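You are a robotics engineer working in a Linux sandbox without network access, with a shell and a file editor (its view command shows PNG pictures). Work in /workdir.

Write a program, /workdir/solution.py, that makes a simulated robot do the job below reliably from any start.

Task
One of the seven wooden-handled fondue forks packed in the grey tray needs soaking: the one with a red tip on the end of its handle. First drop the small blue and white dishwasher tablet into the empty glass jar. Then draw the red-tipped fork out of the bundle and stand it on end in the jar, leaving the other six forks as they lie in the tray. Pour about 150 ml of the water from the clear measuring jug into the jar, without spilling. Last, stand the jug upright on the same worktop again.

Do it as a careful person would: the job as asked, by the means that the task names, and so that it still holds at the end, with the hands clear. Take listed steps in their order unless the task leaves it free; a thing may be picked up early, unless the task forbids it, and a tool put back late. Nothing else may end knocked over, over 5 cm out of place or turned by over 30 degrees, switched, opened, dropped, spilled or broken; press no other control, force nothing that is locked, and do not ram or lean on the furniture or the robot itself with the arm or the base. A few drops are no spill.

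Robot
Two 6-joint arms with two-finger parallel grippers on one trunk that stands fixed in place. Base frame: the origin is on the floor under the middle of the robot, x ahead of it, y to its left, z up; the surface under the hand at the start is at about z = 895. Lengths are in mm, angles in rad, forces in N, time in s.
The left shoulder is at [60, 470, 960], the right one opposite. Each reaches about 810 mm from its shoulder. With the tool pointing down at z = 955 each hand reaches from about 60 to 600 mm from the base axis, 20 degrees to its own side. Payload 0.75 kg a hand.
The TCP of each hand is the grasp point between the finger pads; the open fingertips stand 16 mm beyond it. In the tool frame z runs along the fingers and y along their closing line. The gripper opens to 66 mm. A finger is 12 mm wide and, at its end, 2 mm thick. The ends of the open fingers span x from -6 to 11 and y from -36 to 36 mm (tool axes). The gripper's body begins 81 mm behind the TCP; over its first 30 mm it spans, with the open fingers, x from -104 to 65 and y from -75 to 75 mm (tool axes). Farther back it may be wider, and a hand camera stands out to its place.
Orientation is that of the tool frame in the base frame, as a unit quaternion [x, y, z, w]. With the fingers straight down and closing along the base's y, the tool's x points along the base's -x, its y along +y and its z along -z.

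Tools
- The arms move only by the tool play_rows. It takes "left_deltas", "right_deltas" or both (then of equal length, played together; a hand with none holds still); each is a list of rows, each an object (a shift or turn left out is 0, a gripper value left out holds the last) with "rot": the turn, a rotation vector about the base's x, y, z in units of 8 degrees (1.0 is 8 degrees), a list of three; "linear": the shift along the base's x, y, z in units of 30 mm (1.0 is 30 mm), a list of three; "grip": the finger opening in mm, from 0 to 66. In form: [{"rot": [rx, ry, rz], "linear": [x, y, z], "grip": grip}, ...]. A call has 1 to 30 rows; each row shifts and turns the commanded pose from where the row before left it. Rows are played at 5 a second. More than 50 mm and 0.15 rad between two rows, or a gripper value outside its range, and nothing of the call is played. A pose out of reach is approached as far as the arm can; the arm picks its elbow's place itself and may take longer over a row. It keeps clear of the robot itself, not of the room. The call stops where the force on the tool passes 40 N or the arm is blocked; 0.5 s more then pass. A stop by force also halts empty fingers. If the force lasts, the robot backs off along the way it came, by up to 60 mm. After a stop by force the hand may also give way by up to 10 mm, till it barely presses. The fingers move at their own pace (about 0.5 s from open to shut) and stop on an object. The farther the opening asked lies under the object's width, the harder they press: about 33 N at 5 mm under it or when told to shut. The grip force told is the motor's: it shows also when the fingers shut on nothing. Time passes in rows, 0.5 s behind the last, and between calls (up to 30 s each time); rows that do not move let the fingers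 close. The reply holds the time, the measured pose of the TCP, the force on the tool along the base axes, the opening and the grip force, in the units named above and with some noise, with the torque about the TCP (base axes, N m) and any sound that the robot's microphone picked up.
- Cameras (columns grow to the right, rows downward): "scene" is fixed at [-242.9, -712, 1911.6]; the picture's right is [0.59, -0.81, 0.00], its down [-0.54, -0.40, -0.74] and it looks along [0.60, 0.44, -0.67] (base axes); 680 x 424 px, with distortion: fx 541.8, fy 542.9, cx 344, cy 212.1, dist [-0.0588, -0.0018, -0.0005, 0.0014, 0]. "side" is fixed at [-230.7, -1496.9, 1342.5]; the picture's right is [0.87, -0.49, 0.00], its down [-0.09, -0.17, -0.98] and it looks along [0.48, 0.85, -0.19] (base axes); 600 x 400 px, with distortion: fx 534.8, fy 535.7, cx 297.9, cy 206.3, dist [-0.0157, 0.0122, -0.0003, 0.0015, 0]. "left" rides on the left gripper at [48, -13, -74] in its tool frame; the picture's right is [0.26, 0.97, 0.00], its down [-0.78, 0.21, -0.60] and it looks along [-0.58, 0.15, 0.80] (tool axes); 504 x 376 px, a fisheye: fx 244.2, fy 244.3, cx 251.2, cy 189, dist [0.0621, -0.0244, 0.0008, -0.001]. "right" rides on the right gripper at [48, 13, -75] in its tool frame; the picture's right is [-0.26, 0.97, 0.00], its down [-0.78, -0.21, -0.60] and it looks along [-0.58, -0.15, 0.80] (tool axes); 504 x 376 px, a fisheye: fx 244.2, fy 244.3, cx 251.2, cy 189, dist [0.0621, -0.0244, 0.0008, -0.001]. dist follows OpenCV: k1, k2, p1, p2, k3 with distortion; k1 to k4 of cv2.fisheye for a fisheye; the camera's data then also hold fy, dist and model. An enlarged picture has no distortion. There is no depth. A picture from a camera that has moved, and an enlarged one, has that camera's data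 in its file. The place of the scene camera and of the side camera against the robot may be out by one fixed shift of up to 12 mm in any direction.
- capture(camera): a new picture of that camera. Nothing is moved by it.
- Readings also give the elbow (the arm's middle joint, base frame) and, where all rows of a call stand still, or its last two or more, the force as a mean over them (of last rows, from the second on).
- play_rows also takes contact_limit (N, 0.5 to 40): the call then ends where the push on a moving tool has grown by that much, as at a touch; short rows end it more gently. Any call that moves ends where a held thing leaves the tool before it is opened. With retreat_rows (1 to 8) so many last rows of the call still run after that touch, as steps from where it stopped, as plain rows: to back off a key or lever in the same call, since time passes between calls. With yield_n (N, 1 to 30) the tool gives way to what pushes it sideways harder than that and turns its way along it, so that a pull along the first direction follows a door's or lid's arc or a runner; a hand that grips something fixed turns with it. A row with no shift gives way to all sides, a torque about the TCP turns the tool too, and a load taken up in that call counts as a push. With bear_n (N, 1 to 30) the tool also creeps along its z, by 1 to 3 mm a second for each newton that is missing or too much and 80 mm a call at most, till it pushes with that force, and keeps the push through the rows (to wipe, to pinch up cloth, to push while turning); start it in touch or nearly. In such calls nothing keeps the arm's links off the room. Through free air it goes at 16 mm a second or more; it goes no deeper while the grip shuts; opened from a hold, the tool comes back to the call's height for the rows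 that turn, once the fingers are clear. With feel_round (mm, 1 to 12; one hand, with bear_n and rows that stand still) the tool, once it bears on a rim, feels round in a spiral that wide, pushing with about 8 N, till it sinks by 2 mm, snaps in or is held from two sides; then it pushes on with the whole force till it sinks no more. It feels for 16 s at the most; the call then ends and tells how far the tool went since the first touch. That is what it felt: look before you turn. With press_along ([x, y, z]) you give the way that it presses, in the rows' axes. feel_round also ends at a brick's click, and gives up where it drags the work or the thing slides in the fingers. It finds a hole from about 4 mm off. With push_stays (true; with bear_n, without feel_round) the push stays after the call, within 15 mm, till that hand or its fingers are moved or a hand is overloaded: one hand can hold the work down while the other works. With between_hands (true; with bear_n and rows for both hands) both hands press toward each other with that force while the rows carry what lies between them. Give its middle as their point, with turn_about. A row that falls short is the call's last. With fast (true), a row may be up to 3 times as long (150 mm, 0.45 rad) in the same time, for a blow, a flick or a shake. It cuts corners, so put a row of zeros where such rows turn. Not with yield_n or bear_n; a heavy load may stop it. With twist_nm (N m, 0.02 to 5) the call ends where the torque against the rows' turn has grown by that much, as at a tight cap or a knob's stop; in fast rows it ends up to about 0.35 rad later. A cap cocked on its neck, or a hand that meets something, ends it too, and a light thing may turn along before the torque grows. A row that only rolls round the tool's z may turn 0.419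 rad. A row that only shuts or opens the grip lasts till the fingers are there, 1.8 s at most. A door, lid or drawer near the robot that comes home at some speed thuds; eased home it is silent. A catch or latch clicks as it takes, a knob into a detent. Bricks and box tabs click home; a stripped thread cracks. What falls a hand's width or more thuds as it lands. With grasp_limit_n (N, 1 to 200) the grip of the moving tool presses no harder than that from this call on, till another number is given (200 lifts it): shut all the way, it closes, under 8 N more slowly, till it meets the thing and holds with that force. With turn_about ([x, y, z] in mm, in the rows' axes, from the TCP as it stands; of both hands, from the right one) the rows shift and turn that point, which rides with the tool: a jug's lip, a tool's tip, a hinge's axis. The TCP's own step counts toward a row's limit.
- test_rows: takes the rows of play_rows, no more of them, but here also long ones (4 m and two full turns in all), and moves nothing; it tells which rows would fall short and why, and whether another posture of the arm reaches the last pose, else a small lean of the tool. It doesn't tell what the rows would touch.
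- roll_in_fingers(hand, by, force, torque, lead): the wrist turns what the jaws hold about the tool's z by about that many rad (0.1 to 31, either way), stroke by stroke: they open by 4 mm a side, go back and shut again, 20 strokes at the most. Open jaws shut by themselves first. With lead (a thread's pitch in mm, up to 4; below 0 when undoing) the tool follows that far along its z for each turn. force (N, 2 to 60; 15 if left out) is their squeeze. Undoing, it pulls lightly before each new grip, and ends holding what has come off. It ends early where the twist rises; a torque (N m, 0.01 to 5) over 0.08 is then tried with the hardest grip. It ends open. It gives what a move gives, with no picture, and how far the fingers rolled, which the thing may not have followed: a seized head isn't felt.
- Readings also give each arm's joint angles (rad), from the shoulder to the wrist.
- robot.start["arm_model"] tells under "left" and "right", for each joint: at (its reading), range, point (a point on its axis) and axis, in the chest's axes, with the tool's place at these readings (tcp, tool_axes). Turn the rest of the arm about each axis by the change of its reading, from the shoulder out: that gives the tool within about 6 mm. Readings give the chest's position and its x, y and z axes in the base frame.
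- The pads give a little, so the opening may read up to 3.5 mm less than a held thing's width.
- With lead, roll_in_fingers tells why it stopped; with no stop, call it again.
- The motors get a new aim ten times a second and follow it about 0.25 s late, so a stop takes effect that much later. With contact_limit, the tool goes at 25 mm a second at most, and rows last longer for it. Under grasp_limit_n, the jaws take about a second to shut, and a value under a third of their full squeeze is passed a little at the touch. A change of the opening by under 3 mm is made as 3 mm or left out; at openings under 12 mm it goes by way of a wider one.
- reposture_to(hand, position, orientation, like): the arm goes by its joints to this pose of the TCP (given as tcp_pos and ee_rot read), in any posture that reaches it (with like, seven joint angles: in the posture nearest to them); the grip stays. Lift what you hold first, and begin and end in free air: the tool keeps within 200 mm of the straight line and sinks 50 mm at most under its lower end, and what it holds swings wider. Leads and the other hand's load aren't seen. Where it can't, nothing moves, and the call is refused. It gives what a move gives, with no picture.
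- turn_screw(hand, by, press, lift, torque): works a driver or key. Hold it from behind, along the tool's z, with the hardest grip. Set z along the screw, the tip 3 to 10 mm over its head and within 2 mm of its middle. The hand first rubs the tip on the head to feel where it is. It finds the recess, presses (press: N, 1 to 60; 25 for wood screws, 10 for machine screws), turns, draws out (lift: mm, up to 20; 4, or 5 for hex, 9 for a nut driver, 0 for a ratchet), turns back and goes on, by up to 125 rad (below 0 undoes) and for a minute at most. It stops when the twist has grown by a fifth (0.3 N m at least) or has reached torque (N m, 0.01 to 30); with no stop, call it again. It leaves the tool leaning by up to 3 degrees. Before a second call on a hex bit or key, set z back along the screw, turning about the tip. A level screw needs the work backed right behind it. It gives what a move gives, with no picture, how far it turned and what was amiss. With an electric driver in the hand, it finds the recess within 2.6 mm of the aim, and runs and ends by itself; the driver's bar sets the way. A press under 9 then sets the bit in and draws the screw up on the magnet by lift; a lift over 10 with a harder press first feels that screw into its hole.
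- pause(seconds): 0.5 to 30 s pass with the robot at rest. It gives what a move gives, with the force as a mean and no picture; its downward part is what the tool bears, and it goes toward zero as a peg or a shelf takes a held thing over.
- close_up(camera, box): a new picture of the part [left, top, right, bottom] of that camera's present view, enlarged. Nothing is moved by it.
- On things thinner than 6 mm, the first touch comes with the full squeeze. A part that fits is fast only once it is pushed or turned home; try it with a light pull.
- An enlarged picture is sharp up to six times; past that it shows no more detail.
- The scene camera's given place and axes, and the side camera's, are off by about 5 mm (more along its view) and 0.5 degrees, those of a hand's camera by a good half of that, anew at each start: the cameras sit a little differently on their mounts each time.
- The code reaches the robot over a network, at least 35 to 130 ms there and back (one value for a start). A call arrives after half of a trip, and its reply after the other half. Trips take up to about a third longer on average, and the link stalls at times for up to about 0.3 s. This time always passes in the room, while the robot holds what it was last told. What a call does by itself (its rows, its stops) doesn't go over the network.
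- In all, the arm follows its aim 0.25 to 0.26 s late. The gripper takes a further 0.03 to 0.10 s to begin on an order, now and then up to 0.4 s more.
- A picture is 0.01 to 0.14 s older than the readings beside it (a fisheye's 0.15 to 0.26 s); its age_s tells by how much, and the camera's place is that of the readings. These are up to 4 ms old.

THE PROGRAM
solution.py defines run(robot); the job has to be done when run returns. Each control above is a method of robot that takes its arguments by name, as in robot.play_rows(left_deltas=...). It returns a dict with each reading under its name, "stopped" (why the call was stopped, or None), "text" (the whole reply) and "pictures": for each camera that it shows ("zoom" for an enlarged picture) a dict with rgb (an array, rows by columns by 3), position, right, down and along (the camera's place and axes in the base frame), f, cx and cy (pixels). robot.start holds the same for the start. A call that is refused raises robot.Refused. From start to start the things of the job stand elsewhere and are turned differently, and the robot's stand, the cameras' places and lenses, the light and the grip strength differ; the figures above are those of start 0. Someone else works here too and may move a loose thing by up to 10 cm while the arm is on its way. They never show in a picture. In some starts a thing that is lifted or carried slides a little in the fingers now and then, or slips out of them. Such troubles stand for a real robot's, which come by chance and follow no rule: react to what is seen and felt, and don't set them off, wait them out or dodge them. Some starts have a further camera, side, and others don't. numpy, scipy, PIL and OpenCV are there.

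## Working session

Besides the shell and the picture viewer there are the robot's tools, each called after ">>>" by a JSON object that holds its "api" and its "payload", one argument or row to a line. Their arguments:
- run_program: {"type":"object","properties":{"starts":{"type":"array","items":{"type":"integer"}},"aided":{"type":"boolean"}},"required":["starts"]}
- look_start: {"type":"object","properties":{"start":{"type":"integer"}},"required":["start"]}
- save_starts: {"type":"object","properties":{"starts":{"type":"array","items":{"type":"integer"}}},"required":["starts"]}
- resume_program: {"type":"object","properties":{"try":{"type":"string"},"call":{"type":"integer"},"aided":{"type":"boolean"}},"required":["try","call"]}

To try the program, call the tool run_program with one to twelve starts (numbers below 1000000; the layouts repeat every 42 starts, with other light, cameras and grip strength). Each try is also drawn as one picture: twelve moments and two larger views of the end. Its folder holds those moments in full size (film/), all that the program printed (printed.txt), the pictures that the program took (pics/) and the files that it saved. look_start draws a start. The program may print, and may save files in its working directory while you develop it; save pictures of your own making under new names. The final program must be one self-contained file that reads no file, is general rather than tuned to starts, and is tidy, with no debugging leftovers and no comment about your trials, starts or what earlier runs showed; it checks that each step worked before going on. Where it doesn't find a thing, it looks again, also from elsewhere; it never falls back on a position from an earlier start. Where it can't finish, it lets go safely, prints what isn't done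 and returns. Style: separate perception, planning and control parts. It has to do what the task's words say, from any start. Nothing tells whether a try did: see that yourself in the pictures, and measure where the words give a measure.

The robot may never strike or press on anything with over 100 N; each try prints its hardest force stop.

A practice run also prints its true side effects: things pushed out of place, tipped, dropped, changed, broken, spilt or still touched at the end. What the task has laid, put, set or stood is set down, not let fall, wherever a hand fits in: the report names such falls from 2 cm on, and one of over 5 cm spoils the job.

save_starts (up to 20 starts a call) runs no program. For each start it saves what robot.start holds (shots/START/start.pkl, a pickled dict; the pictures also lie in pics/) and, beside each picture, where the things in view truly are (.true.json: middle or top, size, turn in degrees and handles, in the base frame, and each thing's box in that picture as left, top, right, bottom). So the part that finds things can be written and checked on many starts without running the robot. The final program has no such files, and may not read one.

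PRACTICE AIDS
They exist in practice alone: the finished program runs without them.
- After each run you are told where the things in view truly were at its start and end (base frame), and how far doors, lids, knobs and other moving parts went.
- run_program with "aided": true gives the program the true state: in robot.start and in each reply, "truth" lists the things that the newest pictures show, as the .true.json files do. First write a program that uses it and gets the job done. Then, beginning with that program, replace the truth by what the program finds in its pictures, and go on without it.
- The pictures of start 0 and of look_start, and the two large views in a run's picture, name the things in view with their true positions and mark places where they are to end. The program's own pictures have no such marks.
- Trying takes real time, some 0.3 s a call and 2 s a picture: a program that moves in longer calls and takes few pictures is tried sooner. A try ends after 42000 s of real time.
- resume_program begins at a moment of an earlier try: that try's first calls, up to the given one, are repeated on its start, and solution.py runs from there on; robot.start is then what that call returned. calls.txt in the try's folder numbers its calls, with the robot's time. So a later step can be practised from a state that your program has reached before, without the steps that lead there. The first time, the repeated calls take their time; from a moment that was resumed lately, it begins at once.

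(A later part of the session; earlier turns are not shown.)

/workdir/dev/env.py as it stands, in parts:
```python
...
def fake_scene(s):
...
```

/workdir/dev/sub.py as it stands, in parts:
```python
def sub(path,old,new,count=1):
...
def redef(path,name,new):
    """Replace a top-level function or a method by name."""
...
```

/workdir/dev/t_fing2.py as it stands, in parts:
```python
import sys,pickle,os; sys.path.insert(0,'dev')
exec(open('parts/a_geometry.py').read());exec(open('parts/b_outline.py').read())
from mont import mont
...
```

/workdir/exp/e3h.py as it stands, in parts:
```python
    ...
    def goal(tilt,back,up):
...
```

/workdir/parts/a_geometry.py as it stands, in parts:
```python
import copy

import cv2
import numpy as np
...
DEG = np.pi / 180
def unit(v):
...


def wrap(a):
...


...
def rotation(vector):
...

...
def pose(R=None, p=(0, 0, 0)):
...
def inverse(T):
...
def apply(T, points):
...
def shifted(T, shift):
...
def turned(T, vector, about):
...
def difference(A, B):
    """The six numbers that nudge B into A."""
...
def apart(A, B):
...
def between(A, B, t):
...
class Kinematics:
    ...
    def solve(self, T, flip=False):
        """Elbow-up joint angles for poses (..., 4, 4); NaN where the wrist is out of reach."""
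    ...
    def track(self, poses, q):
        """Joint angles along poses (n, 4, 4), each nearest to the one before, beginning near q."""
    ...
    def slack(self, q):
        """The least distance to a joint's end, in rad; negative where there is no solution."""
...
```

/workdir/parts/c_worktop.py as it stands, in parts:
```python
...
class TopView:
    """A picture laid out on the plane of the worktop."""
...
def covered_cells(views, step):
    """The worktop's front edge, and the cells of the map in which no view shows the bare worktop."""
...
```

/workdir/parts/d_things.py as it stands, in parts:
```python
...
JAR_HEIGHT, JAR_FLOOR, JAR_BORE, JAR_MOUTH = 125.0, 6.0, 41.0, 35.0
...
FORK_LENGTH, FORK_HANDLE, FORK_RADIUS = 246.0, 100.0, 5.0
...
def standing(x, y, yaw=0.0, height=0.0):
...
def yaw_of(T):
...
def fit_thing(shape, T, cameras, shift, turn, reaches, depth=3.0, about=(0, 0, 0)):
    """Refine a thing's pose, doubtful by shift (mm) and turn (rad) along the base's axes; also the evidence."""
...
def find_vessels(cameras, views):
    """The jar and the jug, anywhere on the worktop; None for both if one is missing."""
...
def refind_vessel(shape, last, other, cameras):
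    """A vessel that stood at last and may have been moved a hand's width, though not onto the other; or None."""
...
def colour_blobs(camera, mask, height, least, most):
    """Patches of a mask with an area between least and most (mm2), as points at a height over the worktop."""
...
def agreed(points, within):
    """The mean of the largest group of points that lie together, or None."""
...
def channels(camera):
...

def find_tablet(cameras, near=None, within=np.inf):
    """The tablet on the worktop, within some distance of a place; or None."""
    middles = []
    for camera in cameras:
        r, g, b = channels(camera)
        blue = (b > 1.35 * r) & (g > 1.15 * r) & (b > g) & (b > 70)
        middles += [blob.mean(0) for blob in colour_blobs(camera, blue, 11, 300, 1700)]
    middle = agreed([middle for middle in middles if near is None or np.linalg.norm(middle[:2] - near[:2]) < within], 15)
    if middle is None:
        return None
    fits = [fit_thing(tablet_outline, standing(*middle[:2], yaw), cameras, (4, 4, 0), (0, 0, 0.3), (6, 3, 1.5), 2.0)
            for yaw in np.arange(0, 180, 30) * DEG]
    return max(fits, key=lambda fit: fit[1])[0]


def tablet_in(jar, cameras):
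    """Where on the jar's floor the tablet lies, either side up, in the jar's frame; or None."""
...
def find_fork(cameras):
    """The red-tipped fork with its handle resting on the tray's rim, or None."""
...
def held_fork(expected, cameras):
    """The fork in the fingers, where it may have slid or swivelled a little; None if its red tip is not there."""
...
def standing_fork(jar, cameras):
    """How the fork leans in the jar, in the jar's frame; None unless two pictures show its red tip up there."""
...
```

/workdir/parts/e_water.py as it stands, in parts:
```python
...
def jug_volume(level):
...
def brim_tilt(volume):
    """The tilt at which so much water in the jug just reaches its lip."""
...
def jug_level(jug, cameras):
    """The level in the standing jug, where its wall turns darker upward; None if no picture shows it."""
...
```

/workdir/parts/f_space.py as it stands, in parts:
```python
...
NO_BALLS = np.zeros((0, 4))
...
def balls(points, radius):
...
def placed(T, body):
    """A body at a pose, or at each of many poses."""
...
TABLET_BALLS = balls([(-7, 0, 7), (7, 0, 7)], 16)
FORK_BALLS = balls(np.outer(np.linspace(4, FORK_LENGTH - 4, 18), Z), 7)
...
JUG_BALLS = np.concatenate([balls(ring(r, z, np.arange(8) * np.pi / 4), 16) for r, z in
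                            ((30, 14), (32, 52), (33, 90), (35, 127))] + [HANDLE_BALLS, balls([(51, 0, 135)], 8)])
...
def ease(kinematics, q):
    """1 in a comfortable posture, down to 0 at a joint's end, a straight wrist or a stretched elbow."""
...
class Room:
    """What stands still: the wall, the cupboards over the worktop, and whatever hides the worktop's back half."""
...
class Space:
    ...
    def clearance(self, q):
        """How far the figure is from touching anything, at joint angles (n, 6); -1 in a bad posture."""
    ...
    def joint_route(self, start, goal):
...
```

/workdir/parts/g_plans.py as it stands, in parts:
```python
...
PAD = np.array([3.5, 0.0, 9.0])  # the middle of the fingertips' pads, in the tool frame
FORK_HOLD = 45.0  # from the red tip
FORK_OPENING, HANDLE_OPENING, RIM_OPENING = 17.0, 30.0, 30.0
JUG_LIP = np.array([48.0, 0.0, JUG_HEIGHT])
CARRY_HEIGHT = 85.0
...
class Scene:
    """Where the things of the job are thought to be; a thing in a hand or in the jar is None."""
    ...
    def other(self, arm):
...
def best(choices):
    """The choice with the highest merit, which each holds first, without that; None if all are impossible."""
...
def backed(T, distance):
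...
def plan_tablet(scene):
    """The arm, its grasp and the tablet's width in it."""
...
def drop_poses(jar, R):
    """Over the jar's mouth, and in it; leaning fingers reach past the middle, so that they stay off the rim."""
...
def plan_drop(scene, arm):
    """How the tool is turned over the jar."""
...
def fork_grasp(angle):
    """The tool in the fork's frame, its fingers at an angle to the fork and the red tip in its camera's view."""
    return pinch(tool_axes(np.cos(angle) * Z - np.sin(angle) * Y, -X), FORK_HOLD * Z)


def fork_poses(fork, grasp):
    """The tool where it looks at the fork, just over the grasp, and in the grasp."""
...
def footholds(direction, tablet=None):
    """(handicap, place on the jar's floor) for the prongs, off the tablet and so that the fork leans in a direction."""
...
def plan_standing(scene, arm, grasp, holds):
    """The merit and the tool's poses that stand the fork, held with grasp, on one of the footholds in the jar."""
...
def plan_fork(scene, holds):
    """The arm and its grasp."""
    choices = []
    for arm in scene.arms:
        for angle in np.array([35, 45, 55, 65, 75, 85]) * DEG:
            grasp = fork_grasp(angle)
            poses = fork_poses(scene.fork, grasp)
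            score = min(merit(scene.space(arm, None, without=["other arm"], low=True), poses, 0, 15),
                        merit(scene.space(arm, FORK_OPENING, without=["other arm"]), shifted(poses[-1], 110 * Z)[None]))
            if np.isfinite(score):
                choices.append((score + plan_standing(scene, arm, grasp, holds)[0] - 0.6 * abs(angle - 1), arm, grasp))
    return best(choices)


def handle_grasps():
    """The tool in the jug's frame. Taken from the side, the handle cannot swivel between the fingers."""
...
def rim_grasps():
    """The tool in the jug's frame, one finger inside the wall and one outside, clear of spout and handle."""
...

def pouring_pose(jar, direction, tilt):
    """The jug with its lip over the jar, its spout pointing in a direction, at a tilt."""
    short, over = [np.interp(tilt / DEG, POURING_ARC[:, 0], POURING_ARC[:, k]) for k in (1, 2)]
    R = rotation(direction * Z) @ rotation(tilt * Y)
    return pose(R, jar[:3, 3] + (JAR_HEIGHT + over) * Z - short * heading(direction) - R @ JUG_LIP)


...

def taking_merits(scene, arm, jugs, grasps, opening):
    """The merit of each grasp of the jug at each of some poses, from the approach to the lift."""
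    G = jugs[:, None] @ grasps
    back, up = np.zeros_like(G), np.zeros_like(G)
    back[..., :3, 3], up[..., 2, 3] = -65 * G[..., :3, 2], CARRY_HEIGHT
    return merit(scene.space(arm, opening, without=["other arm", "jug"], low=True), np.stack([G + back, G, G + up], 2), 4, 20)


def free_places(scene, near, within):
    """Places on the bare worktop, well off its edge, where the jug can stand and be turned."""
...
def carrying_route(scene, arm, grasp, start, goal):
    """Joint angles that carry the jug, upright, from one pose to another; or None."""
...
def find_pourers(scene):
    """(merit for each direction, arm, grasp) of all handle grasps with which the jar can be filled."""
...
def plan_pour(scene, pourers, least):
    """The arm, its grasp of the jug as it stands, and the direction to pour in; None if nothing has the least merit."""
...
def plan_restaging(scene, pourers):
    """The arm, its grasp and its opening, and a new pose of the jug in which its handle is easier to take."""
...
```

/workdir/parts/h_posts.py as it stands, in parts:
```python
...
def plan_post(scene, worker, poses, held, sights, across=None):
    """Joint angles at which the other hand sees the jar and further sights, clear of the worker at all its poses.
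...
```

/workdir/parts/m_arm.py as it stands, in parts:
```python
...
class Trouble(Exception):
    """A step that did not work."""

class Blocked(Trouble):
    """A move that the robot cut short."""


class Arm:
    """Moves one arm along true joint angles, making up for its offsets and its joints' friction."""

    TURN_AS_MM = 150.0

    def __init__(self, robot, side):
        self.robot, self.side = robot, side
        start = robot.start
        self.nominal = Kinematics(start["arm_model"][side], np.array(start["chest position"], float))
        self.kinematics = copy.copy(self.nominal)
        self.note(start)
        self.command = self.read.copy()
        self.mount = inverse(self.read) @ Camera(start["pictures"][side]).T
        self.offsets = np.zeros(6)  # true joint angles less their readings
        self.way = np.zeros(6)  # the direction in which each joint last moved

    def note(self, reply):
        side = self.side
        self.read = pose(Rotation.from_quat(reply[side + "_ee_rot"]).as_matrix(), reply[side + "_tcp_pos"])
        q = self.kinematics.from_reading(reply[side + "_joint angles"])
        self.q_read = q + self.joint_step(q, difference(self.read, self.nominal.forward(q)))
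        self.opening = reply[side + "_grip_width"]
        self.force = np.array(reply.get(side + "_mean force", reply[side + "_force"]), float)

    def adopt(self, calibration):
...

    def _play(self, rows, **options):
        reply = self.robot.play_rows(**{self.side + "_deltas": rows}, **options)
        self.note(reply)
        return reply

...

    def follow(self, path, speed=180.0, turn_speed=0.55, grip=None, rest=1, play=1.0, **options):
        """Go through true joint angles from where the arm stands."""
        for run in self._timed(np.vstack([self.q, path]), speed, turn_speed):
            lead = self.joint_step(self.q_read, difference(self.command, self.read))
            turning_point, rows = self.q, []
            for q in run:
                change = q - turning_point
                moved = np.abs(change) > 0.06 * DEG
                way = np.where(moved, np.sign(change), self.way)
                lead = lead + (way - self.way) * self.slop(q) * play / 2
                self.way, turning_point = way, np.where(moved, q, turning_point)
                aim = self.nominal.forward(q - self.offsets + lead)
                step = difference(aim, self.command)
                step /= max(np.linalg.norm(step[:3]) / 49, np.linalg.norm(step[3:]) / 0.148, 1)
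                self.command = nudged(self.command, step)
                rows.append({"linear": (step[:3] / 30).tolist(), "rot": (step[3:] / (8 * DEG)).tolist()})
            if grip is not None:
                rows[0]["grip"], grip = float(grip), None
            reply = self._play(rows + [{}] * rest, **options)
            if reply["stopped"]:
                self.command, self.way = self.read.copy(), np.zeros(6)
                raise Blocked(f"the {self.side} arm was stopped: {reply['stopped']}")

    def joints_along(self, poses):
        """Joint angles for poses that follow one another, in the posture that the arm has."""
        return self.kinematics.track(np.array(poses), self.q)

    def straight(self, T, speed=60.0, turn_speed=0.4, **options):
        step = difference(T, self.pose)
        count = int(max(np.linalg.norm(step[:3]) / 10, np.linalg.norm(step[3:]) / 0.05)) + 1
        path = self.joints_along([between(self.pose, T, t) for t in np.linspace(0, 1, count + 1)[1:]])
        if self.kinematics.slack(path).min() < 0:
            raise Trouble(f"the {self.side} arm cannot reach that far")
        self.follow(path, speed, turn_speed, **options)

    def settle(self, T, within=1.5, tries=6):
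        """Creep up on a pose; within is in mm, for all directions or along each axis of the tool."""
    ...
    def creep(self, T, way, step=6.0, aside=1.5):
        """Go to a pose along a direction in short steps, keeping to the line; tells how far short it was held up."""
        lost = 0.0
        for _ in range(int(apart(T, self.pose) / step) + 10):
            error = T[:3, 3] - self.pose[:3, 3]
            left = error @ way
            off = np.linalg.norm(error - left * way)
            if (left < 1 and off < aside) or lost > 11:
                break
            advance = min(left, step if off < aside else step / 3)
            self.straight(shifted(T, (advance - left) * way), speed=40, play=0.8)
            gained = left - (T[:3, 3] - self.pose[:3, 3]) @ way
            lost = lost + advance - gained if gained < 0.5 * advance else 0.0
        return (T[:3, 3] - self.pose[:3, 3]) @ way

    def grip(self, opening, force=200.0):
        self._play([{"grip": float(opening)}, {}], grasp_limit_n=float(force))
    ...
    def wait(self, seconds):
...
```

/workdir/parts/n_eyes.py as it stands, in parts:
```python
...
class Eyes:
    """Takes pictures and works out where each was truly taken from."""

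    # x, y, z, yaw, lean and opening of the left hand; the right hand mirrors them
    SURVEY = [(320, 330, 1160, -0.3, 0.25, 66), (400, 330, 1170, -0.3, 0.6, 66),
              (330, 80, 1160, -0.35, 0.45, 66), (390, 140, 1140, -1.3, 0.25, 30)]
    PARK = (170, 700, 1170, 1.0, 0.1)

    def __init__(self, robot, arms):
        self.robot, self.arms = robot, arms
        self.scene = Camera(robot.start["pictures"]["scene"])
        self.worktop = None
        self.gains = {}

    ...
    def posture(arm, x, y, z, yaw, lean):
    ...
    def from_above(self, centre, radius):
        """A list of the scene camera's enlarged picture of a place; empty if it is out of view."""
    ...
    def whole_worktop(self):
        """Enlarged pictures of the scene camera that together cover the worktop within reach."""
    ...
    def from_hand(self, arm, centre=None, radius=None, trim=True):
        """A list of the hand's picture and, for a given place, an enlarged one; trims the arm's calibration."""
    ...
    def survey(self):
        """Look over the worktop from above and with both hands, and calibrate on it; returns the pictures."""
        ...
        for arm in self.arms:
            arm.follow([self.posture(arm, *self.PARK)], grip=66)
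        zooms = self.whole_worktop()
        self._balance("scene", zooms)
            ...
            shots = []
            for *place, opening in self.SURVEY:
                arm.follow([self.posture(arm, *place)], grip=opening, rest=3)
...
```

```bash
cd /workdir && cp -r parts /tmp/parts_ctx4 && cat > parts/p_job.py <<'E'


# ======================================================================================
# Control: the job, step by step
# ======================================================================================

WANTED, SHORTFALL = 150.0, 22.0  # ml to pour, and by how much less is still about that
ATTEMPTS = 6
MOVED = 12.0  # a thing farther than this from where it was seen has been moved

# What a hand holds: the tool in its frame, the opening that lets it go, where it may be set down, and its shape
Load = namedtuple("Load", "arm grasp opening place body")


def need(value, trouble):
    if value is None:
        raise Trouble(trouble)
    return value


class Job:
    def __init__(self, robot):
        self.arms = [Arm(robot, side) for side in ("right", "left")]
        self.eyes = Eyes(robot, self.arms)
        self.scene = self.load = None
        self.tablet_dropped = False
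        self.full = self.water = None  # ml in the jug, before any pouring and now
        self.last_looks = []  # pictures of the last step's outcome

    # ---- moving

    def travel(self, arm, goal, opening, held=NO_BALLS, grip=None):
        """Go to joint angles or a pose by a free way."""
        q = goal if goal.ndim == 1 else arm.kinematics.solve(goal)
        path = None if np.isnan(q).any() else self.scene.space(arm, opening, held).joint_route(arm.q, q)
        arm.follow(need(path, f"the {arm.side} arm finds no free way"), grip=grip)

    def park(self, arm):
        q = Eyes.posture(arm, *Eyes.PARK)
        if np.abs(q - arm.q).max() > 0.1:
            self.travel(arm, q, 66, grip=66)

    def carry_jug(self, arm, grasp, goal):
        jug = arm.pose @ inverse(grasp)
        upright = pose(rotation(yaw_of(jug) * Z), jug[:3, 3])
        arm.follow(need(carrying_route(self.scene, arm, grasp, upright, goal), "the jug finds no free way"), 130, 0.45)

    def pick_up(self, load, width, force=200.0):
        arm = load.arm
        if not -6 < arm.grip(0, force) - width < 4:
            arm.grip(load.opening)
            raise Trouble("the fingers missed their hold")
        self.load, arm.holding = load, True
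        lifted = shifted(arm.pose, CARRY_HEIGHT * Z)
        arm.straight(shifted(arm.pose, 30 * Z), speed=30)
        arm.straight(lifted)

    def let_go(self, opening):
        arm, self.load = self.load.arm, None
        arm.holding = False
        arm.grip(opening)

    def put_down(self):
        """Set what is held on its place, or the jug near it, and back off."""
        arm, grasp, opening, place, body = self.load
        self.park(self.scene.other(arm))
        if body is JUG_BALLS:
            place = self.scene.jug = need(plan_setting_down(self.scene, arm, grasp, opening, place), "there is no room for the jug")
            self.carry_jug(arm, grasp, shifted(place, CARRY_HEIGHT * Z))
        else:
            self.travel(arm, shifted(place, CARRY_HEIGHT * Z) @ grasp, arm.opening, placed(inverse(grasp), body))
        arm.straight(shifted(place, 25 * Z) @ grasp)
        short = arm.creep(shifted(place, -2 * Z) @ grasp, -Z, 5, 2.5)
        print("   put down", round(short, 1), arm.force)  #DBG
        self.let_go(opening)
        away = backed(arm.pose, 65)
        arm.creep(away, -away[:3, 2], 16, 4)

    def recover(self):
        """From wherever a step broke off: get the hands clear, put down what is held, and park."""
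        for arm in self.arms:
            arm.holding = False
            arm.wait(0.5)
            if self.load and self.load.arm is arm and arm.opening < arm.EMPTY:
                self.load = None
            loaded = self.load and self.load.arm is arm
            held = placed(inverse(self.load.grasp), self.load.body) if loaded else NO_BALLS
            space = self.scene.space(arm, arm.opening, held, without=["other arm"] + ["jug"] * (loaded and self.load.body is JUG_BALLS))
            for _ in range(6):
                if space.clearance(arm.q[None])[0] > 8 or ease(arm.kinematics, arm.q) < 0.05:
                    break
                arm.straight(shifted(arm.pose, 30 * Z) if loaded else backed(arm.pose, 30), speed=40)
        if self.load:
            self.put_down()
        for arm in self.arms:
            self.park(arm)

    # ---- looking

    def take_in(self, cameras):
        """Make the scene anew from pictures of the whole worktop; tells what is not to be seen, if anything."""
        views = [TopView(camera) for camera in cameras]
        jar, jug = find_vessels(cameras, views)
        if jar is None:
            return "the jar or the jug"
        tablet = None if self.tablet_dropped else find_tablet(cameras, beside=jar)
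        scene = self.scene = Scene(self.arms, *covered_cells(views, Room.CELL), tablet, find_fork(cameras), jar, jug)
        scene.tablet_in_jar, scene.fork_in_jar = tablet_in(jar, cameras), standing_fork(jar, cameras)
        self.tablet_dropped = self.tablet_dropped or (tablet is None and scene.tablet_in_jar is not None)
        level = jug_level(jug, cameras)
        self.water = self.water if level is None else jug_volume(level)
        print("   found", [None if T is None else T[:2, 3].round().tolist() for T in (scene.tablet, scene.fork, jar, jug)], round(yaw_of(jug) / DEG), "in jar", scene.tablet_in_jar is not None, scene.fork_in_jar is not None, "water", level and round(self.water))  #DBG
        missing = {"the tablet": tablet is None and not self.tablet_dropped, "the water": self.water is None,
                   "the red-tipped fork": scene.fork is None and scene.fork_in_jar is None}
        return next((name for name, lost in missing.items() if lost), None)

    def tour(self, places):
        """The pictures that both hands take from those of some places that are free."""
        cameras = []
        for arm in self.arms:
            for place in places:
                q = Eyes.posture(arm, *place)
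                if self.scene is None:
                    arm.follow([q])
                elif self.scene.space(arm, 66).clearance(q[None])[0] > 25:
                    self.travel(arm, q, 66)
                cameras += self.eyes.from_hand(arm)
            if self.scene is None:
                arm.follow([Eyes.posture(arm, *Eyes.PARK)])
            self.park(arm)
        return cameras

    def look_over(self):
        """Find all things, from above and with both hands; where one is missing, from further places too."""
        if self.scene is None:
            cameras = self.eyes.survey()
        else:
            for arm in self.arms:
                self.park(arm)
            cameras = self.eyes.whole_worktop() + self.tour(Eyes.SURVEY)
        cameras, self.last_looks = cameras + self.last_looks, []
        missing = self.take_in(cameras) and self.take_in(cameras + self.tour(Eyes.FURTHER))
        if missing:
            raise Trouble(f"{missing} is nowhere to be seen")

    def post(self, worker, poses, held, sights, across=None):
        """Bring the free hand to where it can watch the worker at the jar; returns its arm."""
        q = need(plan_post(self.scene, worker, poses, held, sights, across), "the jar cannot be watched from anywhere")
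        self.travel(self.scene.other(worker), q, 66)
        return self.scene.other(worker)

    def look_at_jar(self, watcher):
        """Find the jar anew; tells how far it is from where it was thought to be."""
        scene, last = self.scene, self.scene.jar
        centre = apply(last, 65 * Z)
        cameras = self.eyes.from_hand(watcher, centre, 100) + self.eyes.from_above(centre, 190)
        scene.jar = need(refind_vessel(jar_outline, last, scene.jug, cameras), "the jar is not to be seen")
        return apart(scene.jar, last)

    # ---- the tablet

    def take_tablet(self):
        tablet = self.scene.tablet
        arm, grasp, width = need(plan_tablet(self.scene), "the tablet is out of reach")
        self.travel(arm, shifted(tablet @ grasp, 90 * Z), width + 16, grip=width + 16)
        arm.straight(backed(tablet @ grasp, 60))
        for back in (24, 0):
            seen = need(find_tablet(self.eyes.from_hand(arm, tablet[:3, 3], 50), near=tablet), "the tablet has been moved")
            print("   tablet", arm.side, width, (seen - tablet)[:2, 3].round(1))  #DBG
            tablet = standing(*seen[:2, 3], yaw_of(tablet) + wrap(2 * (yaw_of(seen) - yaw_of(tablet))) / 2)
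            G = backed(tablet @ grasp, back)
            arm.creep(G, G[:3, 2], 12)
        self.pick_up(Load(arm, grasp, width + 16, tablet, TABLET_BALLS), width, 15)

    def drop_tablet(self):
        self.take_tablet()
        scene, arm, held = self.scene, self.load.arm, balls([PAD], 22)
        for _ in range(ATTEMPTS):
            self.park(scene.other(arm))
            R = need(plan_drop(scene, arm), "the jar is out of reach")
            poses = drop_poses(scene.jar, R)
            self.travel(arm, poses[0], arm.opening, held)
            watcher = self.post(arm, poses, held, poses[:, :3, 3])
            if self.look_at_jar(watcher) > MOVED:
                continue
            over, inside = drop_poses(scene.jar, R)
            arm.creep(inside, -Z, 20, 3)
            if self.look_at_jar(watcher) < 8:
                self.let_go(arm.opening + 9)
                arm.straight(over)
                self.last_looks = self.eyes.from_hand(watcher, apply(scene.jar, 30 * Z), 70)[-1:]
                return
            arm.straight(over)
        raise Trouble("the jar does not stay in its place")

    # ---- the fork

    def take_fork(self, holds):
        fork = self.scene.fork
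        arm, grasp = need(plan_fork(self.scene, holds), "the fork is out of reach")
        view = fork_poses(fork, grasp)[0]
        self.travel(arm, shifted(view, 30 * Z), FORK_OPENING, grip=FORK_OPENING)
        arm.straight(view)
        for stage in ("over", "down", "shut"):
            seen = find_fork(self.eyes.from_hand(arm, apply(fork, 40 * Z), 60))
            if seen is None or apart(seen, fork) > (MOVED if stage == "over" else 5):
                raise Trouble("the fork has been moved")
            print("   fork", stage, arm.side, round(np.arccos(grasp[2, 2]) / DEG), (difference(arm.pose, seen @ grasp)[:3] @ seen[:3, :3]).round(1), round(apart(seen, fork), 1)) if stage == "shut" else None  #DBG
            fork = seen
            _, over, G = fork_poses(fork, grasp)
            if stage == "over":
                arm.straight(shifted(over, 14 * Z), speed=40)
                arm.creep(over, -Z, 7, 1.2)
            elif stage == "down" and arm.creep(G, -Z, 5, 1.5) > 4:
                raise Trouble("the fingers do not get between the forks")
        self.pick_up(Load(arm, grasp, FORK_OPENING, fork, FORK_BALLS), 2 * FORK_RADIUS)

    def grasp_of_fork(self, arm, grasp, watcher):
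        """How the hand holds the fork now."""
        fork = arm.pose @ inverse(grasp)
        cameras = self.eyes.from_hand(arm, apply(fork, 45 * Z), 60, trim=False)
        cameras += self.eyes.from_hand(watcher, apply(fork, 60 * Z), 80)
        seen = need(held_fork(fork, cameras), "the red tip is not to be seen in the fingers")
        print("   held", (apply(inverse(fork) @ seen, [[0, 0, 0], [0, 0, FORK_LENGTH]]) - [[0, 0, 0], [0, 0, FORK_LENGTH]]).round(1).tolist())  #DBG
        return inverse(seen) @ arm.pose

    def stand_fork(self):
        scene = self.scene
        holds = footholds(foreseen_direction(scene), scene.tablet_in_jar)
        self.take_fork(holds)
        arm, grasp = self.load[:2]
        for _ in range(ATTEMPTS):
            self.park(scene.other(arm))
            score, poses = plan_standing(scene, arm, grasp, holds)
            if not np.isfinite(score):
                raise Trouble("the fork cannot be brought over the jar")
            held, last, forks = placed(inverse(grasp), FORK_BALLS), scene.jar, poses[:4] @ inverse(grasp)
            self.travel(arm, poses[0], 10, held)
            sights = np.concatenate([apply(fork, np.outer([0, 50, 100], Z)) for fork in forks[[0, 3]]])
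            watcher = self.post(arm, poses, held, sights)
            grasp = self.grasp_of_fork(arm, grasp, watcher)
            if self.look_at_jar(watcher) < MOVED:
                break
        else:
            raise Trouble("the jar does not stay in its place")
        entry, mouth, middle, down = [shifted(fork, (scene.jar - last)[:3, 3]) @ grasp for fork in forks]
        arm.settle(entry, 2.5)
        arm.straight(mouth, speed=40)
        arm.straight(middle, speed=40)
        arm.settle(middle, 3, 2)
        arm.straight(shifted(down, 12 * Z), speed=30)
        arm.creep(down, -Z, 6, 2.5)
        print("   down", difference(arm.pose, down)[:3].round(1), "prongs", (apply(arm.pose @ inverse(grasp), FORK_LENGTH * Z) - scene.jar[:3, 3]).round(1))  #DBG
        self.let_go(FORK_OPENING)
        scene.fork_in_jar = inverse(scene.jar) @ down @ inverse(grasp)
        arm.grip(44)
        arm.straight(backed(down, 45), speed=40)
        self.park(arm)
        self.last_looks = self.eyes.from_hand(watcher)

    # ---- the jug

    def take_jug(self, arm, grasp, opening, place=None):
        scene = self.scene
        self.travel(arm, backed(scene.jug @ grasp, 65), opening, grip=opening)
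        for back in (30, 0, None):
            cameras = self.eyes.from_hand(arm, apply(scene.jug, [-30, 0, 70]), 100)
            seen, evidence = fit_thing(jug_outline, scene.jug, cameras, (4, 4, 0), (0, 0, 0.08), (8, 4, 2))
            print("   jug", arm.side, round(evidence, 2), (difference(seen, scene.jug)[[0, 1, 5]] * [1, 1, 57]).round(1))  #DBG
            if evidence < 0.6 or apart(seen, scene.jug) > MOVED:
                raise Trouble("the jug has been moved")
            scene.jug = seen
            if back is not None:
                G = backed(seen @ grasp, back)
                arm.creep(G, G[:3, 2], 12, 2)
        self.pick_up(Load(arm, grasp, opening, seen if place is None else place, JUG_BALLS), 9)

    def grasp_of_jug(self, arm, grasp, watcher):
        """How the hand holds the jug now."""
        jug = arm.pose @ inverse(grasp)
        cameras = self.eyes.from_hand(watcher, apply(jug, [-20, 0, 70]), 105)
        seen, evidence = fit_thing(jug_outline, jug, cameras, 2.5, 0.08, (10, 5, 2), about=grasp[:3, 3])
        print("   held", round(evidence, 2), (difference(inverse(jug) @ seen, np.eye(4)) * [1, 1, 1, 57, 57, 57]).round(1), "tilt", round(np.arccos(seen[2, 2]) / DEG, 1))  #DBG
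        return inverse(seen) @ arm.pose

    def tip(self, arm, grasp, direction, tilt, turn_speed):
        """Turn the jug about its lip to a tilt."""
        now = np.arccos((arm.pose @ inverse(grasp))[2, 2])
        tilts = np.linspace(now, tilt, int(abs(tilt - now) / 0.05) + 2)[1:]
        arm.follow(arm.joints_along([pouring_pose(self.scene.jar, direction, t) @ grasp for t in tilts]), 150, turn_speed)

    def pour(self, direction):
        """One brisk dip, to the tilt at which the jug keeps just what is to stay in it."""
        scene, arm, grasp = self.scene, self.load.arm, sagged(self.load.grasp)
        self.full = self.full or self.water
        ready, end = brim_tilt(self.water) - 8 * DEG, brim_tilt(self.full - WANTED) + 1.5 * DEG
        self.carry_jug(arm, grasp, pouring_pose(scene.jar, direction, 0))
        jugs = np.array([pouring_pose(scene.jar, direction, tilt * DEG) for tilt in (0, 30, 55, 70, 88)])
        sights = apply(jugs[2], [(48, 0, 140), (-48, 0, 140), (43, 0, 0), (-43, 0, 0), (45, 0, 70), (-45, 0, 70)])
        watcher = self.post(arm, jugs @ grasp, placed(inverse(grasp), JUG_BALLS), sights, direction)
        if self.look_at_jar(watcher) > MOVED:
            raise Trouble("the jar has been moved")
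        try:
            for tilt in (30 * DEG, ready - 8 * DEG, ready):
                self.tip(arm, grasp, direction, tilt, 0.3)
                grasp = self.grasp_of_jug(arm, grasp, watcher)
                arm.settle(pouring_pose(scene.jar, direction, tilt) @ grasp, 2.5)
            if self.look_at_jar(watcher) > 6:
                raise Trouble("the jar has been moved")
            print("   water %.0f ready %.1f end %.1f [%d]" % (self.water, ready / DEG, end / DEG, len(self.eyes.robot.log)))  #DBG
            self.water = self.full - WANTED
            self.tip(arm, grasp, direction, end, 0.3)
            arm.wait(2)
            jug = arm.pose @ inverse(grasp); print("   read tilt %.1f" % (np.arccos(jug[2, 2]) / DEG), "lip", (apply(jug, JUG_LIP) - apply(scene.jar, JAR_HEIGHT * Z)).round(1))  #DBG
            self.grasp_of_jug(arm, grasp, watcher)  #DBG
            self.tip(arm, grasp, direction, ready, 0.5)
        finally:
            self.tip(arm, grasp, direction, 0, 0.4)
        self.eyes.from_hand(watcher, apply(scene.jar, 30 * Z), 65)  #DBG

    def fill_jar(self):
        """Pour, or else first set the jug where its handle can be taken from the side."""
        scene = self.scene
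        pourers = find_pourers(scene)
        plan = plan_pour(scene, pourers, 1.0)
        restaging = None if plan else plan_restaging(scene, pourers)
        if restaging is not None:
            print("   restage", restaging[0].side, restaging[1][:3, 3].round(), restaging[3][:2, 3].round(), round(yaw_of(restaging[3]) / DEG))  #DBG
            self.take_jug(*restaging)
        else:
            arm, grasp, direction = need(plan or plan_pour(scene, pourers, 0.0), "the jug is out of reach")
            print("   pour", arm.side, grasp[:3, 3].round(), round(direction / DEG))  #DBG
            self.take_jug(arm, grasp, HANDLE_OPENING)
            self.pour(direction)
        self.put_down()

    # ---- the whole

    def still_to_do(self):
        """The steps whose outcome has not been seen, in their order, each with its words."""
        steps = [(self.tablet_dropped, self.drop_tablet, "dropping the tablet into the jar"),
                 (self.scene and self.scene.fork_in_jar is not None, self.stand_fork, "standing the fork in the jar"),
                 (self.full and self.full - self.water > WANTED - SHORTFALL, self.fill_jar, "pouring the water")]
        return [(step, words) for done, step, words in steps if not done]

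    def carry_out(self):
        """After each step, and after each mishap, look at everything and go on from what is seen."""
        tried = Counter()
        self.look_over()
        while self.still_to_do():
            step, words = self.still_to_do()[0]
            tried[words] += 1
            if tried[words] > ATTEMPTS:
                raise Trouble(f"{words} did not succeed")
            print("==", step.__name__, "[%d]" % len(self.eyes.robot.log))  #DBG
            try:
                step()
            except Trouble as mishap:
                print(f"While {words}: {mishap}.")
                print("   at [%d]" % len(self.eyes.robot.log))  #DBG
                self.recover()
            self.look_over()


def run(robot):
    job = Job(robot)
    try:
        job.carry_out()
        print(f"Done: the tablet and the fork are in the jar, with about {job.full - job.water:.0f} ml of water.")
    except (Trouble, robot.Refused) as trouble:
        undone = [words for _, words in job.still_to_do()]
        print(f"Given up: {trouble}. Not done: {'; '.join(undone) or 'the last check'}.")
        try:
            if job.scene:
                job.recover()
        except (Trouble, robot.Refused) as trouble:
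            print(f"The hands could not be cleared either: {trouble}.")
E
cat > /tmp/ed.py <<'E'
exec(open('/workdir/dev/sub.py').read())
sub('a_geometry.py','import copy\n','import copy\nfrom collections import Counter, namedtuple\n')
# arm
sub('m_arm.py','''class Blocked(Trouble):
    """A move that the robot cut short."""


''','')
sub('m_arm.py','raise Blocked(','raise Trouble(')
sub('m_arm.py','    TURN_AS_MM = 150.0\n','    TURN_AS_MM = 150.0\n    EMPTY = 2.5  # fingers that have shut farther than this hold nothing\n')
sub('m_arm.py','        self.note(start)\n','        self.holding = False\n        self.note(start)\n')
sub('m_arm.py','''        self.force = np.array(reply.get(side + "_mean force", reply[side + "_force"]), float)
''','''        self.force = np.array(reply.get(side + "_mean force", reply[side + "_force"]), float)  #DBG
        if reply.get("stopped"):
            self.command, self.way = self.read.copy(), np.zeros(6)
            raise Trouble(f"the {side} arm was stopped: {reply['stopped']}")
        if self.holding and self.opening < self.EMPTY:
            raise Trouble(f"the {side} hand has lost what it held")
''')
redef('m_arm.py','_play','''
    def _play(self, rows, **options):
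        self.note(self.robot.play_rows(**{self.side + "_deltas": rows}, **options))
''')
sub('m_arm.py','''            reply = self._play(rows + [{}] * rest, **options)
            if reply["stopped"]:
                self.command, self.way = self.read.copy(), np.zeros(6)
                raise Trouble(f"the {self.side} arm was stopped: {reply['stopped']}")
''','''            self._play(rows + [{}] * rest)
''')
sub('m_arm.py','grip=None, rest=1, play=1.0, **options):','grip=None, rest=1, play=1.0):')
redef('m_arm.py','joints_along','''
    def joints_along(self, poses):
        """Joint angles for poses that follow one another, in the posture that the arm has."""
        path = self.kinematics.track(np.array(poses), self.q)
        if self.kinematics.slack(path).min() < 0:
            raise Trouble(f"the {self.side} arm cannot reach that far")
        return path
''')
redef('m_arm.py','straight','''
    def straight(self, T, speed=60.0, play=1.0):
        step = difference(T, self.pose)
        count = int(max(np.linalg.norm(step[:3]) / 10, np.linalg.norm(step[3:]) / 0.05)) + 1
        self.follow(self.joints_along([between(self.pose, T, t) for t in np.linspace(0, 1, count + 1)[1:]]), speed, 0.4, play=play)
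''')
sub('m_arm.py','''        return (T[:3, 3] - self.pose[:3, 3]) @ way

''','''        short = (T[:3, 3] - self.pose[:3, 3]) @ way
        if lost > 5:
            self.straight(shifted(self.pose, -lost * way), speed=40, play=0.0)  # ease the push off
        return short

''')
# eyes
sub('n_eyes.py','''    # x, y, z, yaw, lean and opening of the left hand; the right hand mirrors them
    SURVEY = [(320, 330, 1160, -0.3, 0.25, 66), (400, 330, 1170, -0.3, 0.6, 66),
              (330, 80, 1160, -0.35, 0.45, 66), (390, 140, 1140, -1.3, 0.25, 30)]
''','''    # x, y, z, yaw and lean of the left hand; the right hand mirrors them
    SURVEY = [(320, 330, 1160, -0.3, 0.25), (400, 330, 1170, -0.3, 0.6), (330, 80, 1160, -0.35, 0.45), (390, 140, 1140, -1.3, 0.25)]
    FURTHER = [(380, 430, 1150, -0.9, 0.6), (300, 220, 1170, 0.2, 0.1), (400, 220, 1150, -0.6, 0.7), (290, 20, 1150, -0.8, 0.2)]
''')
sub('n_eyes.py','for *place, opening in self.SURVEY:','for place, opening in zip(self.SURVEY, (66, 66, 66, 30)):')
# things
redef('d_things.py','find_tablet','''
def find_tablet(cameras, near=None, beside=None):
    """The tablet on the worktop, where it is near a pose that it had, or not in a jar that it lies beside; or None."""
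    middles = []
    for camera in cameras:
        r, g, b = channels(camera)
        blue = (b > 1.35 * r) & (g > 1.15 * r) & (b > g) & (b > 70)
        middles += [blob.mean(0) for blob in colour_blobs(camera, blue, 11, 300, 1700)]
    middle = agreed([middle for middle in middles if (near is None or np.linalg.norm(middle[:2] - near[:2, 3]) < 12)
                     and (beside is None or np.linalg.norm(middle[:2] - beside[:2, 3]) > 48)], 15)
    if middle is None:
        return None
    fits = [fit_thing(tablet_outline, standing(*middle[:2], yaw), cameras, (4, 4, 0), (0, 0, 0.3), (6, 3, 1.5), 2.0)
            for yaw in np.arange(0, 180, 30) * DEG]
    return max(fits, key=lambda fit: fit[1])[0]
''')
# plans
sub('g_plans.py','FORK_OPENING, HANDLE_OPENING, RIM_OPENING = 17.0,','FORK_OPENING, HANDLE_OPENING, RIM_OPENING = 16.0,')
sub('g_plans.py','-X), FORK_HOLD * Z)','-X), FORK_HOLD * Z + 1.5 * Y)')
sub('g_plans.py','''        for angle in np.array([35, 45, 55, 65, 75, 85]) * DEG:
            grasp = fork_grasp(angle)''','''        for angle, handicap in ((45, 3.0), (55, 1.5), (65, 0.3), (75, 0.0), (85, 0.0), (95, 0.1)):  # steep fingers fit best
            grasp = fork_grasp(angle * DEG)''')
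sub('g_plans.py','- 0.6 * abs(angle - 1), arm, grasp))','- handicap, arm, grasp))')
sub('g_plans.py','def pouring_pose(','''def sagged(grasp):
    """A grasp of the jug once its weight has turned it in the pads."""
    return turned(grasp, -5 * DEG * unit(np.cross(grasp[:3, 3], Z)), grasp[:3, 3])


def pouring_pose(''')
open('/workdir/parts/g_plans.py','a').write('''

def plan_setting_down(scene, arm, grasp, opening, place):
    """The pose at which the held jug is set down: the place meant for it, or else one near that; or None."""
    others = [standing(*xy, yaw_of(place) + turn) for xy in free_places(scene, place[:2, 3], 150) for turn in (-0.5, 0, 0.5)]
    jugs = np.array([place] * (apart(place, scene.jar) > 110) + others).reshape(-1, 4, 4)
    merits = taking_merits(scene, arm, jugs, grasp[None], opening, 0)[:, 0]
    return (best([(merit - apart(jug, place) / 15 - 3 * (k > 0), jug) for k, (merit, jug) in enumerate(zip(merits, jugs))]) or [None])[0]


def foreseen_direction(scene):
    """The direction in which the water will be poured."""
    pourers = find_pourers(scene)
    plan = plan_pour(scene, pourers, 1.0)
    if plan is None:
        restaged = copy.copy(scene)
        restaged.jug = (plan_restaging(scene, pourers) or [scene.jug])[-1]
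        plan = plan_pour(restaged, pourers, 0.0)
    return plan[2] if plan else 0.0
''')
sub('g_plans.py','def taking_merits(scene, arm, jugs, grasps, opening):','def taking_merits(scene, arm, jugs, grasps, opening, least=4.0):')
sub('g_plans.py','G + up], 2), 4, 20)','G + up], 2), least, 20)')
E
python3 /tmp/ed.py && cat > dev/t1.py <<'E'
exec(open('/workdir/dev/env.py').read())
g=handle_grasps()[4]; J=g@inverse(sagged(g)); print('sag',J[:3,:].round(3))
g=rim_grasps()[4]; J=g@inverse(sagged(g)); print('sag',g[:3,3],J[:3,:].round(3))
sc=fake_scene(3); F=sc.fork; print('fork y axis',F[:3,1], (F@fork_grasp(75*DEG))[:3].round(2))
for s in (3,9,15,21,24,27):
    sc=fake_scene(s); out=[]
    for arm in sc.arms:
        sp=sc.space(arm,66)
        for P in (Eyes.SURVEY,Eyes.FURTHER):
            qs=[Eyes.posture(arm,*p) for p in [Eyes.PARK]+P+[Eyes.PARK]]
            out.append([round(sp.clearance(np.linspace(a,b,20)).min()) for a,b in zip(qs,qs[1:])])
    print(s,out)
E
python3 dev/t1.py
```

```text
sag [[ 1.   -0.    0.09 -8.02]
 [-0.    1.    0.01 -0.54]
 [-0.09 -0.01  1.   -7.08]]
sag [ 23.97  39.58 126.5 ] [[ 1.   -0.   -0.04  5.8 ]
 [-0.    1.   -0.07  9.58]
 [ 0.04  0.07  1.   -3.55]]
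fork y axis [ 0.   -0.12  0.99] [[  0.    -1.     0.   320.  ]
 [ -0.99   0.    -0.14 -12.05]
 [  0.14   0.    -0.99 936.42]]
3 [[58, 54, 46, 55, 1], [58, 56, 56, -1, -1], [58, 54, 46, 55, 1], [58, 56, 56, -1, -1]]
9 [[58, 54, 46, 55, 1], [58, 56, 56, -1, -1], [58, 54, 46, 55, 1], [58, 56, 56, -1, -1]]
15 [[58, 66, 68, 63, 48], [58, 56, 56, -1, -1], [58, 66, 68, 63, 48], [58, 56, 56, -1, -1]]
21 [[58, 54, 46, 55, 1], [58, 56, 56, -1, -1], [58, 54, 46, 55, 1], [58, 56, 56, -1, -1]]
24 [[58, 66, 68, 63, 48], [58, 56, 56, -1, -1], [58, 66, 68, 63, 48], [58, 56, 56, -1, -1]]
27 [[58, 54, 46, 55, 1], [58, 56, 56, -1, -1], [58, 54, 46, 55, 1], [58, 56, 56, -1, -1]]
```

```bash
cd /workdir && cat > /tmp/ed.py <<'E'
exec(open('/workdir/dev/sub.py').read())
sub('n_eyes.py','(290, 20, 1150, -0.8, 0.2)]','(330, 60, 1140, -0.8, 0.25)]')
sub('n_eyes.py','''            arm.follow([self.posture(arm, *self.PARK)], grip=66)
            if len''','''            arm.follow([self.posture(arm, *place) for place in (self.SURVEY[0], self.PARK)], grip=66)
            if len''')
sub('p_job.py','''                arm.follow([Eyes.posture(arm, *Eyes.PARK)])
''','''                arm.follow([Eyes.posture(arm, *place) for place in (Eyes.SURVEY[0], Eyes.PARK)])
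''')
E
python3 /tmp/ed.py; sed -i 's/\[Eyes.PARK\]+P+\[Eyes.PARK\]/[Eyes.PARK]+P+[Eyes.SURVEY[0],Eyes.PARK]/' dev/t1.py; python3 dev/t1.py | tail -6; export OMP_NUM_THREADS=1; (python3 dev/t_plan.py $(seq 0 20) > out/p1.txt &  python3 dev/t_plan.py $(seq 21 41) > out/p2.txt; wait); cat out/p1.txt out/p2.txt | sed 's/jar \[[^]]*\] //; s/  */ /g'
```

```text
3 [[58, 54, 46, 55, 55, 58], [58, 56, 56, 62, 62, 58], [58, 54, 46, 55, 55, 58], [58, 56, 56, 62, 62, 58]]
9 [[58, 54, 46, 55, 55, 58], [58, 56, 56, 62, 62, 58], [58, 54, 46, 55, 55, 58], [58, 56, 56, 62, 62, 58]]
15 [[58, 66, 68, 63, 63, 58], [58, 56, 56, 62, 62, 58], [58, 66, 68, 63, 63, 58], [58, 56, 56, 62, 62, 58]]
21 [[58, 54, 46, 55, 55, 58], [58, 56, 56, 62, 62, 58], [58, 54, 46, 55, 55, 58], [58, 56, 56, 62, 62, 58]]
24 [[58, 66, 68, 63, 63, 58], [58, 56, 56, 62, 62, 58], [58, 66, 68, 63, 63, 58], [58, 56, 56, 62, 62, 58]]
27 [[58, 54, 46, 55, 55, 58], [58, 56, 56, 62, 62, 58], [58, 54, 46, 55, 55, 58], [58, 56, 56, 62, 62, 58]]
 0 jug [ 576. -169.] -165| r R72/az155 p50 1.7-> [516. -79.] -120 | pour l Haz58 p30 dir240 1.5 2.0 | fork r b95 1.2 2s
 1 jug [ 625. -237.] -118| r R-122/az155 p50 1.6-> [ 595. -237.] -80 | pour r Haz82 p30 dir330 2.0 1.7 | fork r b95 1.5 1s
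 2 jug [ 577. -228.] -174| r R97/az180 p50 2.0-> [ 487. -198.] 140 | pour r Haz-82 p30 dir105 2.0 2.0 | fork r b75 1.6 8s
 3 jug [ 485. -140.] -81| pour r Haz82 p30 dir330 1.9 1.8 | fork r b95 1.4 1s
 4 jug [479. 13.] 160| l R47/az130 p50 1.5-> [329. 223.] 180 | pour l Haz82 p20 dir285 2.0 2.0 | fork l b75 1.6 2s
 5 jug [ 616. -188.] -9| pour r Haz70 p30 dir330 2.0 2.0 | fork r b75 1.6 1s
 6 jug [ 528. -204.] -88| pour r Haz82 p40 dir330 1.8 1.9 | fork r b95 1.6 1s
 7 jug [ 593. -218.] -177| r R72/az155 p50 1.7-> [383. -8.] -80 | pour l Haz58 p30 dir255 2.0 2.0 | fork r b85 1.3 2s
 8 jug [536. 90.] 79| pour l Haz-82 p30 dir15 1.3 1.7 | fork l b75 1.6 7s
 9 jug [532. -45.] -22| pour l Haz-58 p30 dir15 2.0 2.0 | fork l b85 1.6 1s
10 jug [ 518. -222.] 175| r R72/az155 p50 2.0-> [ 518. -222.] -100 | pour r Haz82 p30 dir330 2.0 1.8 | fork r b95 1.4 1s
11 jug [ 474. -151.] -95| pour l Haz70 p20 dir285 1.2 1.9 | fork r b95 1.2 2s
12 jug [ 596. -236.] -30| pour r Haz82 p20 dir15 1.9 2.0 | fork r b75 1.6 1s
13 jug [ 565. -163.] -20| pour r Haz82 p20 dir330 1.9 1.6 | fork l b75 1.5 2s
14 jug [ 520. -174.] -92| r R47/az130 p50 2.0-> [ 520. -204.] -80 | pour r Haz82 p30 dir330 2.0 1.9 | fork r b95 1.5 1s
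15 jug [ 559. -110.] -86| r R-147/az130 p50 1.5-> [379. 40.] -60 | pour l Haz-70 p30 dir45 2.0 2.0 | fork r b95 0.3 1s
16 jug [ 604. -200.] 32| r Haz-58 p30 1.8-> [484. 10.] 40 | pour l Haz-70 p30 dir345 2.0 2.0 | fork r b95 1.4 2s
17 jug [ 576. -214.] 63| pour r Haz-70 p30 dir120 2.0 2.0 | fork r b85 1.6 1s
18 jug [ 662. -156.] -4| r Haz70 p30 2.0-> [572. -96.] 0 | pour l Haz-58 p30 dir30 1.2 2.0 | fork r b95 -0.2 1s
19 jug [488. -24.] -162| r R97/az180 p50 1.5-> [488. -84.] -120 | pour l Haz58 p30 dir255 1.6 2.0 | fork l b85 1.6 2s
20 jug [ 519. -286.] -166| r R96/az180 p70 2.0-> [ 489. -286.] 120 | pour r Haz-82 p40 dir135 2.0 1.9 | fork r b75 1.6 9s
21 jug [ 580. -236.] 172| r R122/az-155 p50 2.0-> [ 550. -176.] 140 | pour r Haz-82 p40 dir135 2.0 2.0 | fork r b75 1.6 2s
22 jug [ 527. -105.] -21| pour r Haz82 p30 dir330 1.4 1.9 | fork r b95 1.4 1s
23 jug [ 625. -266.] -13| pour r Haz70 p30 dir345 2.0 2.0 | fork r b75 1.6 2s
24 jug [533. 14.] -79| pour l Haz70 p30 dir300 2.0 2.0 | fork l b85 1.6 2s
25 jug [ 466. -353.] 95| pour r Haz-58 p30 dir90 2.0 1.9 | fork r b85 1.6 1s
26 jug [ 583. -220.] 13| pour r Haz82 p30 dir330 2.0 1.9 | fork r b85 1.6 1s
27 jug [611. -75.] -14| r Haz82 p30 2.0-> [521. -15.] 0 | pour l Haz-82 p40 dir45 2.0 2.0 | fork r b95 0.1 1s
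28 jug [487. -73.] -118| pour l Haz70 p40 dir270 1.6 1.7 | fork l b75 1.6 1s
29 jug [635. 12.] 6| pour l Haz-70 p30 dir45 1.7 1.9 | fork l b75 1.6 1s
30 jug [ 547. -225.] 6| pour r Haz82 p20 dir330 2.0 1.3 | fork r b95 1.4 2s
31 jug [534. 35.] 12| pour l Haz-82 p40 dir45 2.0 1.9 | fork l b65 1.4 1s
32 jug [483. -67.] -100| pour l Haz82 p40 dir270 1.8 2.0 | fork l b75 1.6 1s
33 jug [490. -61.] 103| r Haz-58 p40 1.4-> [490. -61.] 20 | pour l Haz-58 p30 dir30 1.8 2.0 | fork l b75 1.5 1s
34 jug [ 520. -122.] 180| r R122/az-155 p50 2.0-> [ 490. -122.] 140 | pour r Haz-82 p40 dir135 1.9 2.0 | fork r b85 1.6 1s
35 jug [504. -21.] 69| r Haz-58 p30 2.0-> [474. -21.] 40 | pour l Haz-70 p30 dir45 2.0 1.9 | fork l b75 1.6 1s
36 jug [ 530. -157.] 86| r Haz-82 p30 1.7-> [470. 23.] 60 | pour l Haz-82 p30 dir0 2.0 1.8 | fork l b75 1.6 1s
37 jug [567. -23.] 7| pour l Haz-58 p40 dir45 1.8 2.0 | fork l b65 1.4 1s
38 jug [ 482. -114.] 152| r Haz-70 p40 1.6-> [482. 36.] 60 | pour l Haz-82 p20 dir345 1.9 2.0 | fork r b95 1.3 2s
39 jug [ 606. -185.] -2| pour r Haz70 p30 dir330 2.0 2.0 | fork r b75 1.6 1s
40 jug [ 471. -105.] 168| r Haz-82 p30 1.8-> [ 471. -105.] 40 | pour r Haz82 p30 dir330 2.0 1.6 | fork r b95 1.4 1s
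41 jug [ 481. -179.] 100| r Haz-58 p30 1.5-> [481. 31.] 40 | pour l Haz-58 p30 dir30 2.0 2.0 | fork l b65 1.6 1s
```

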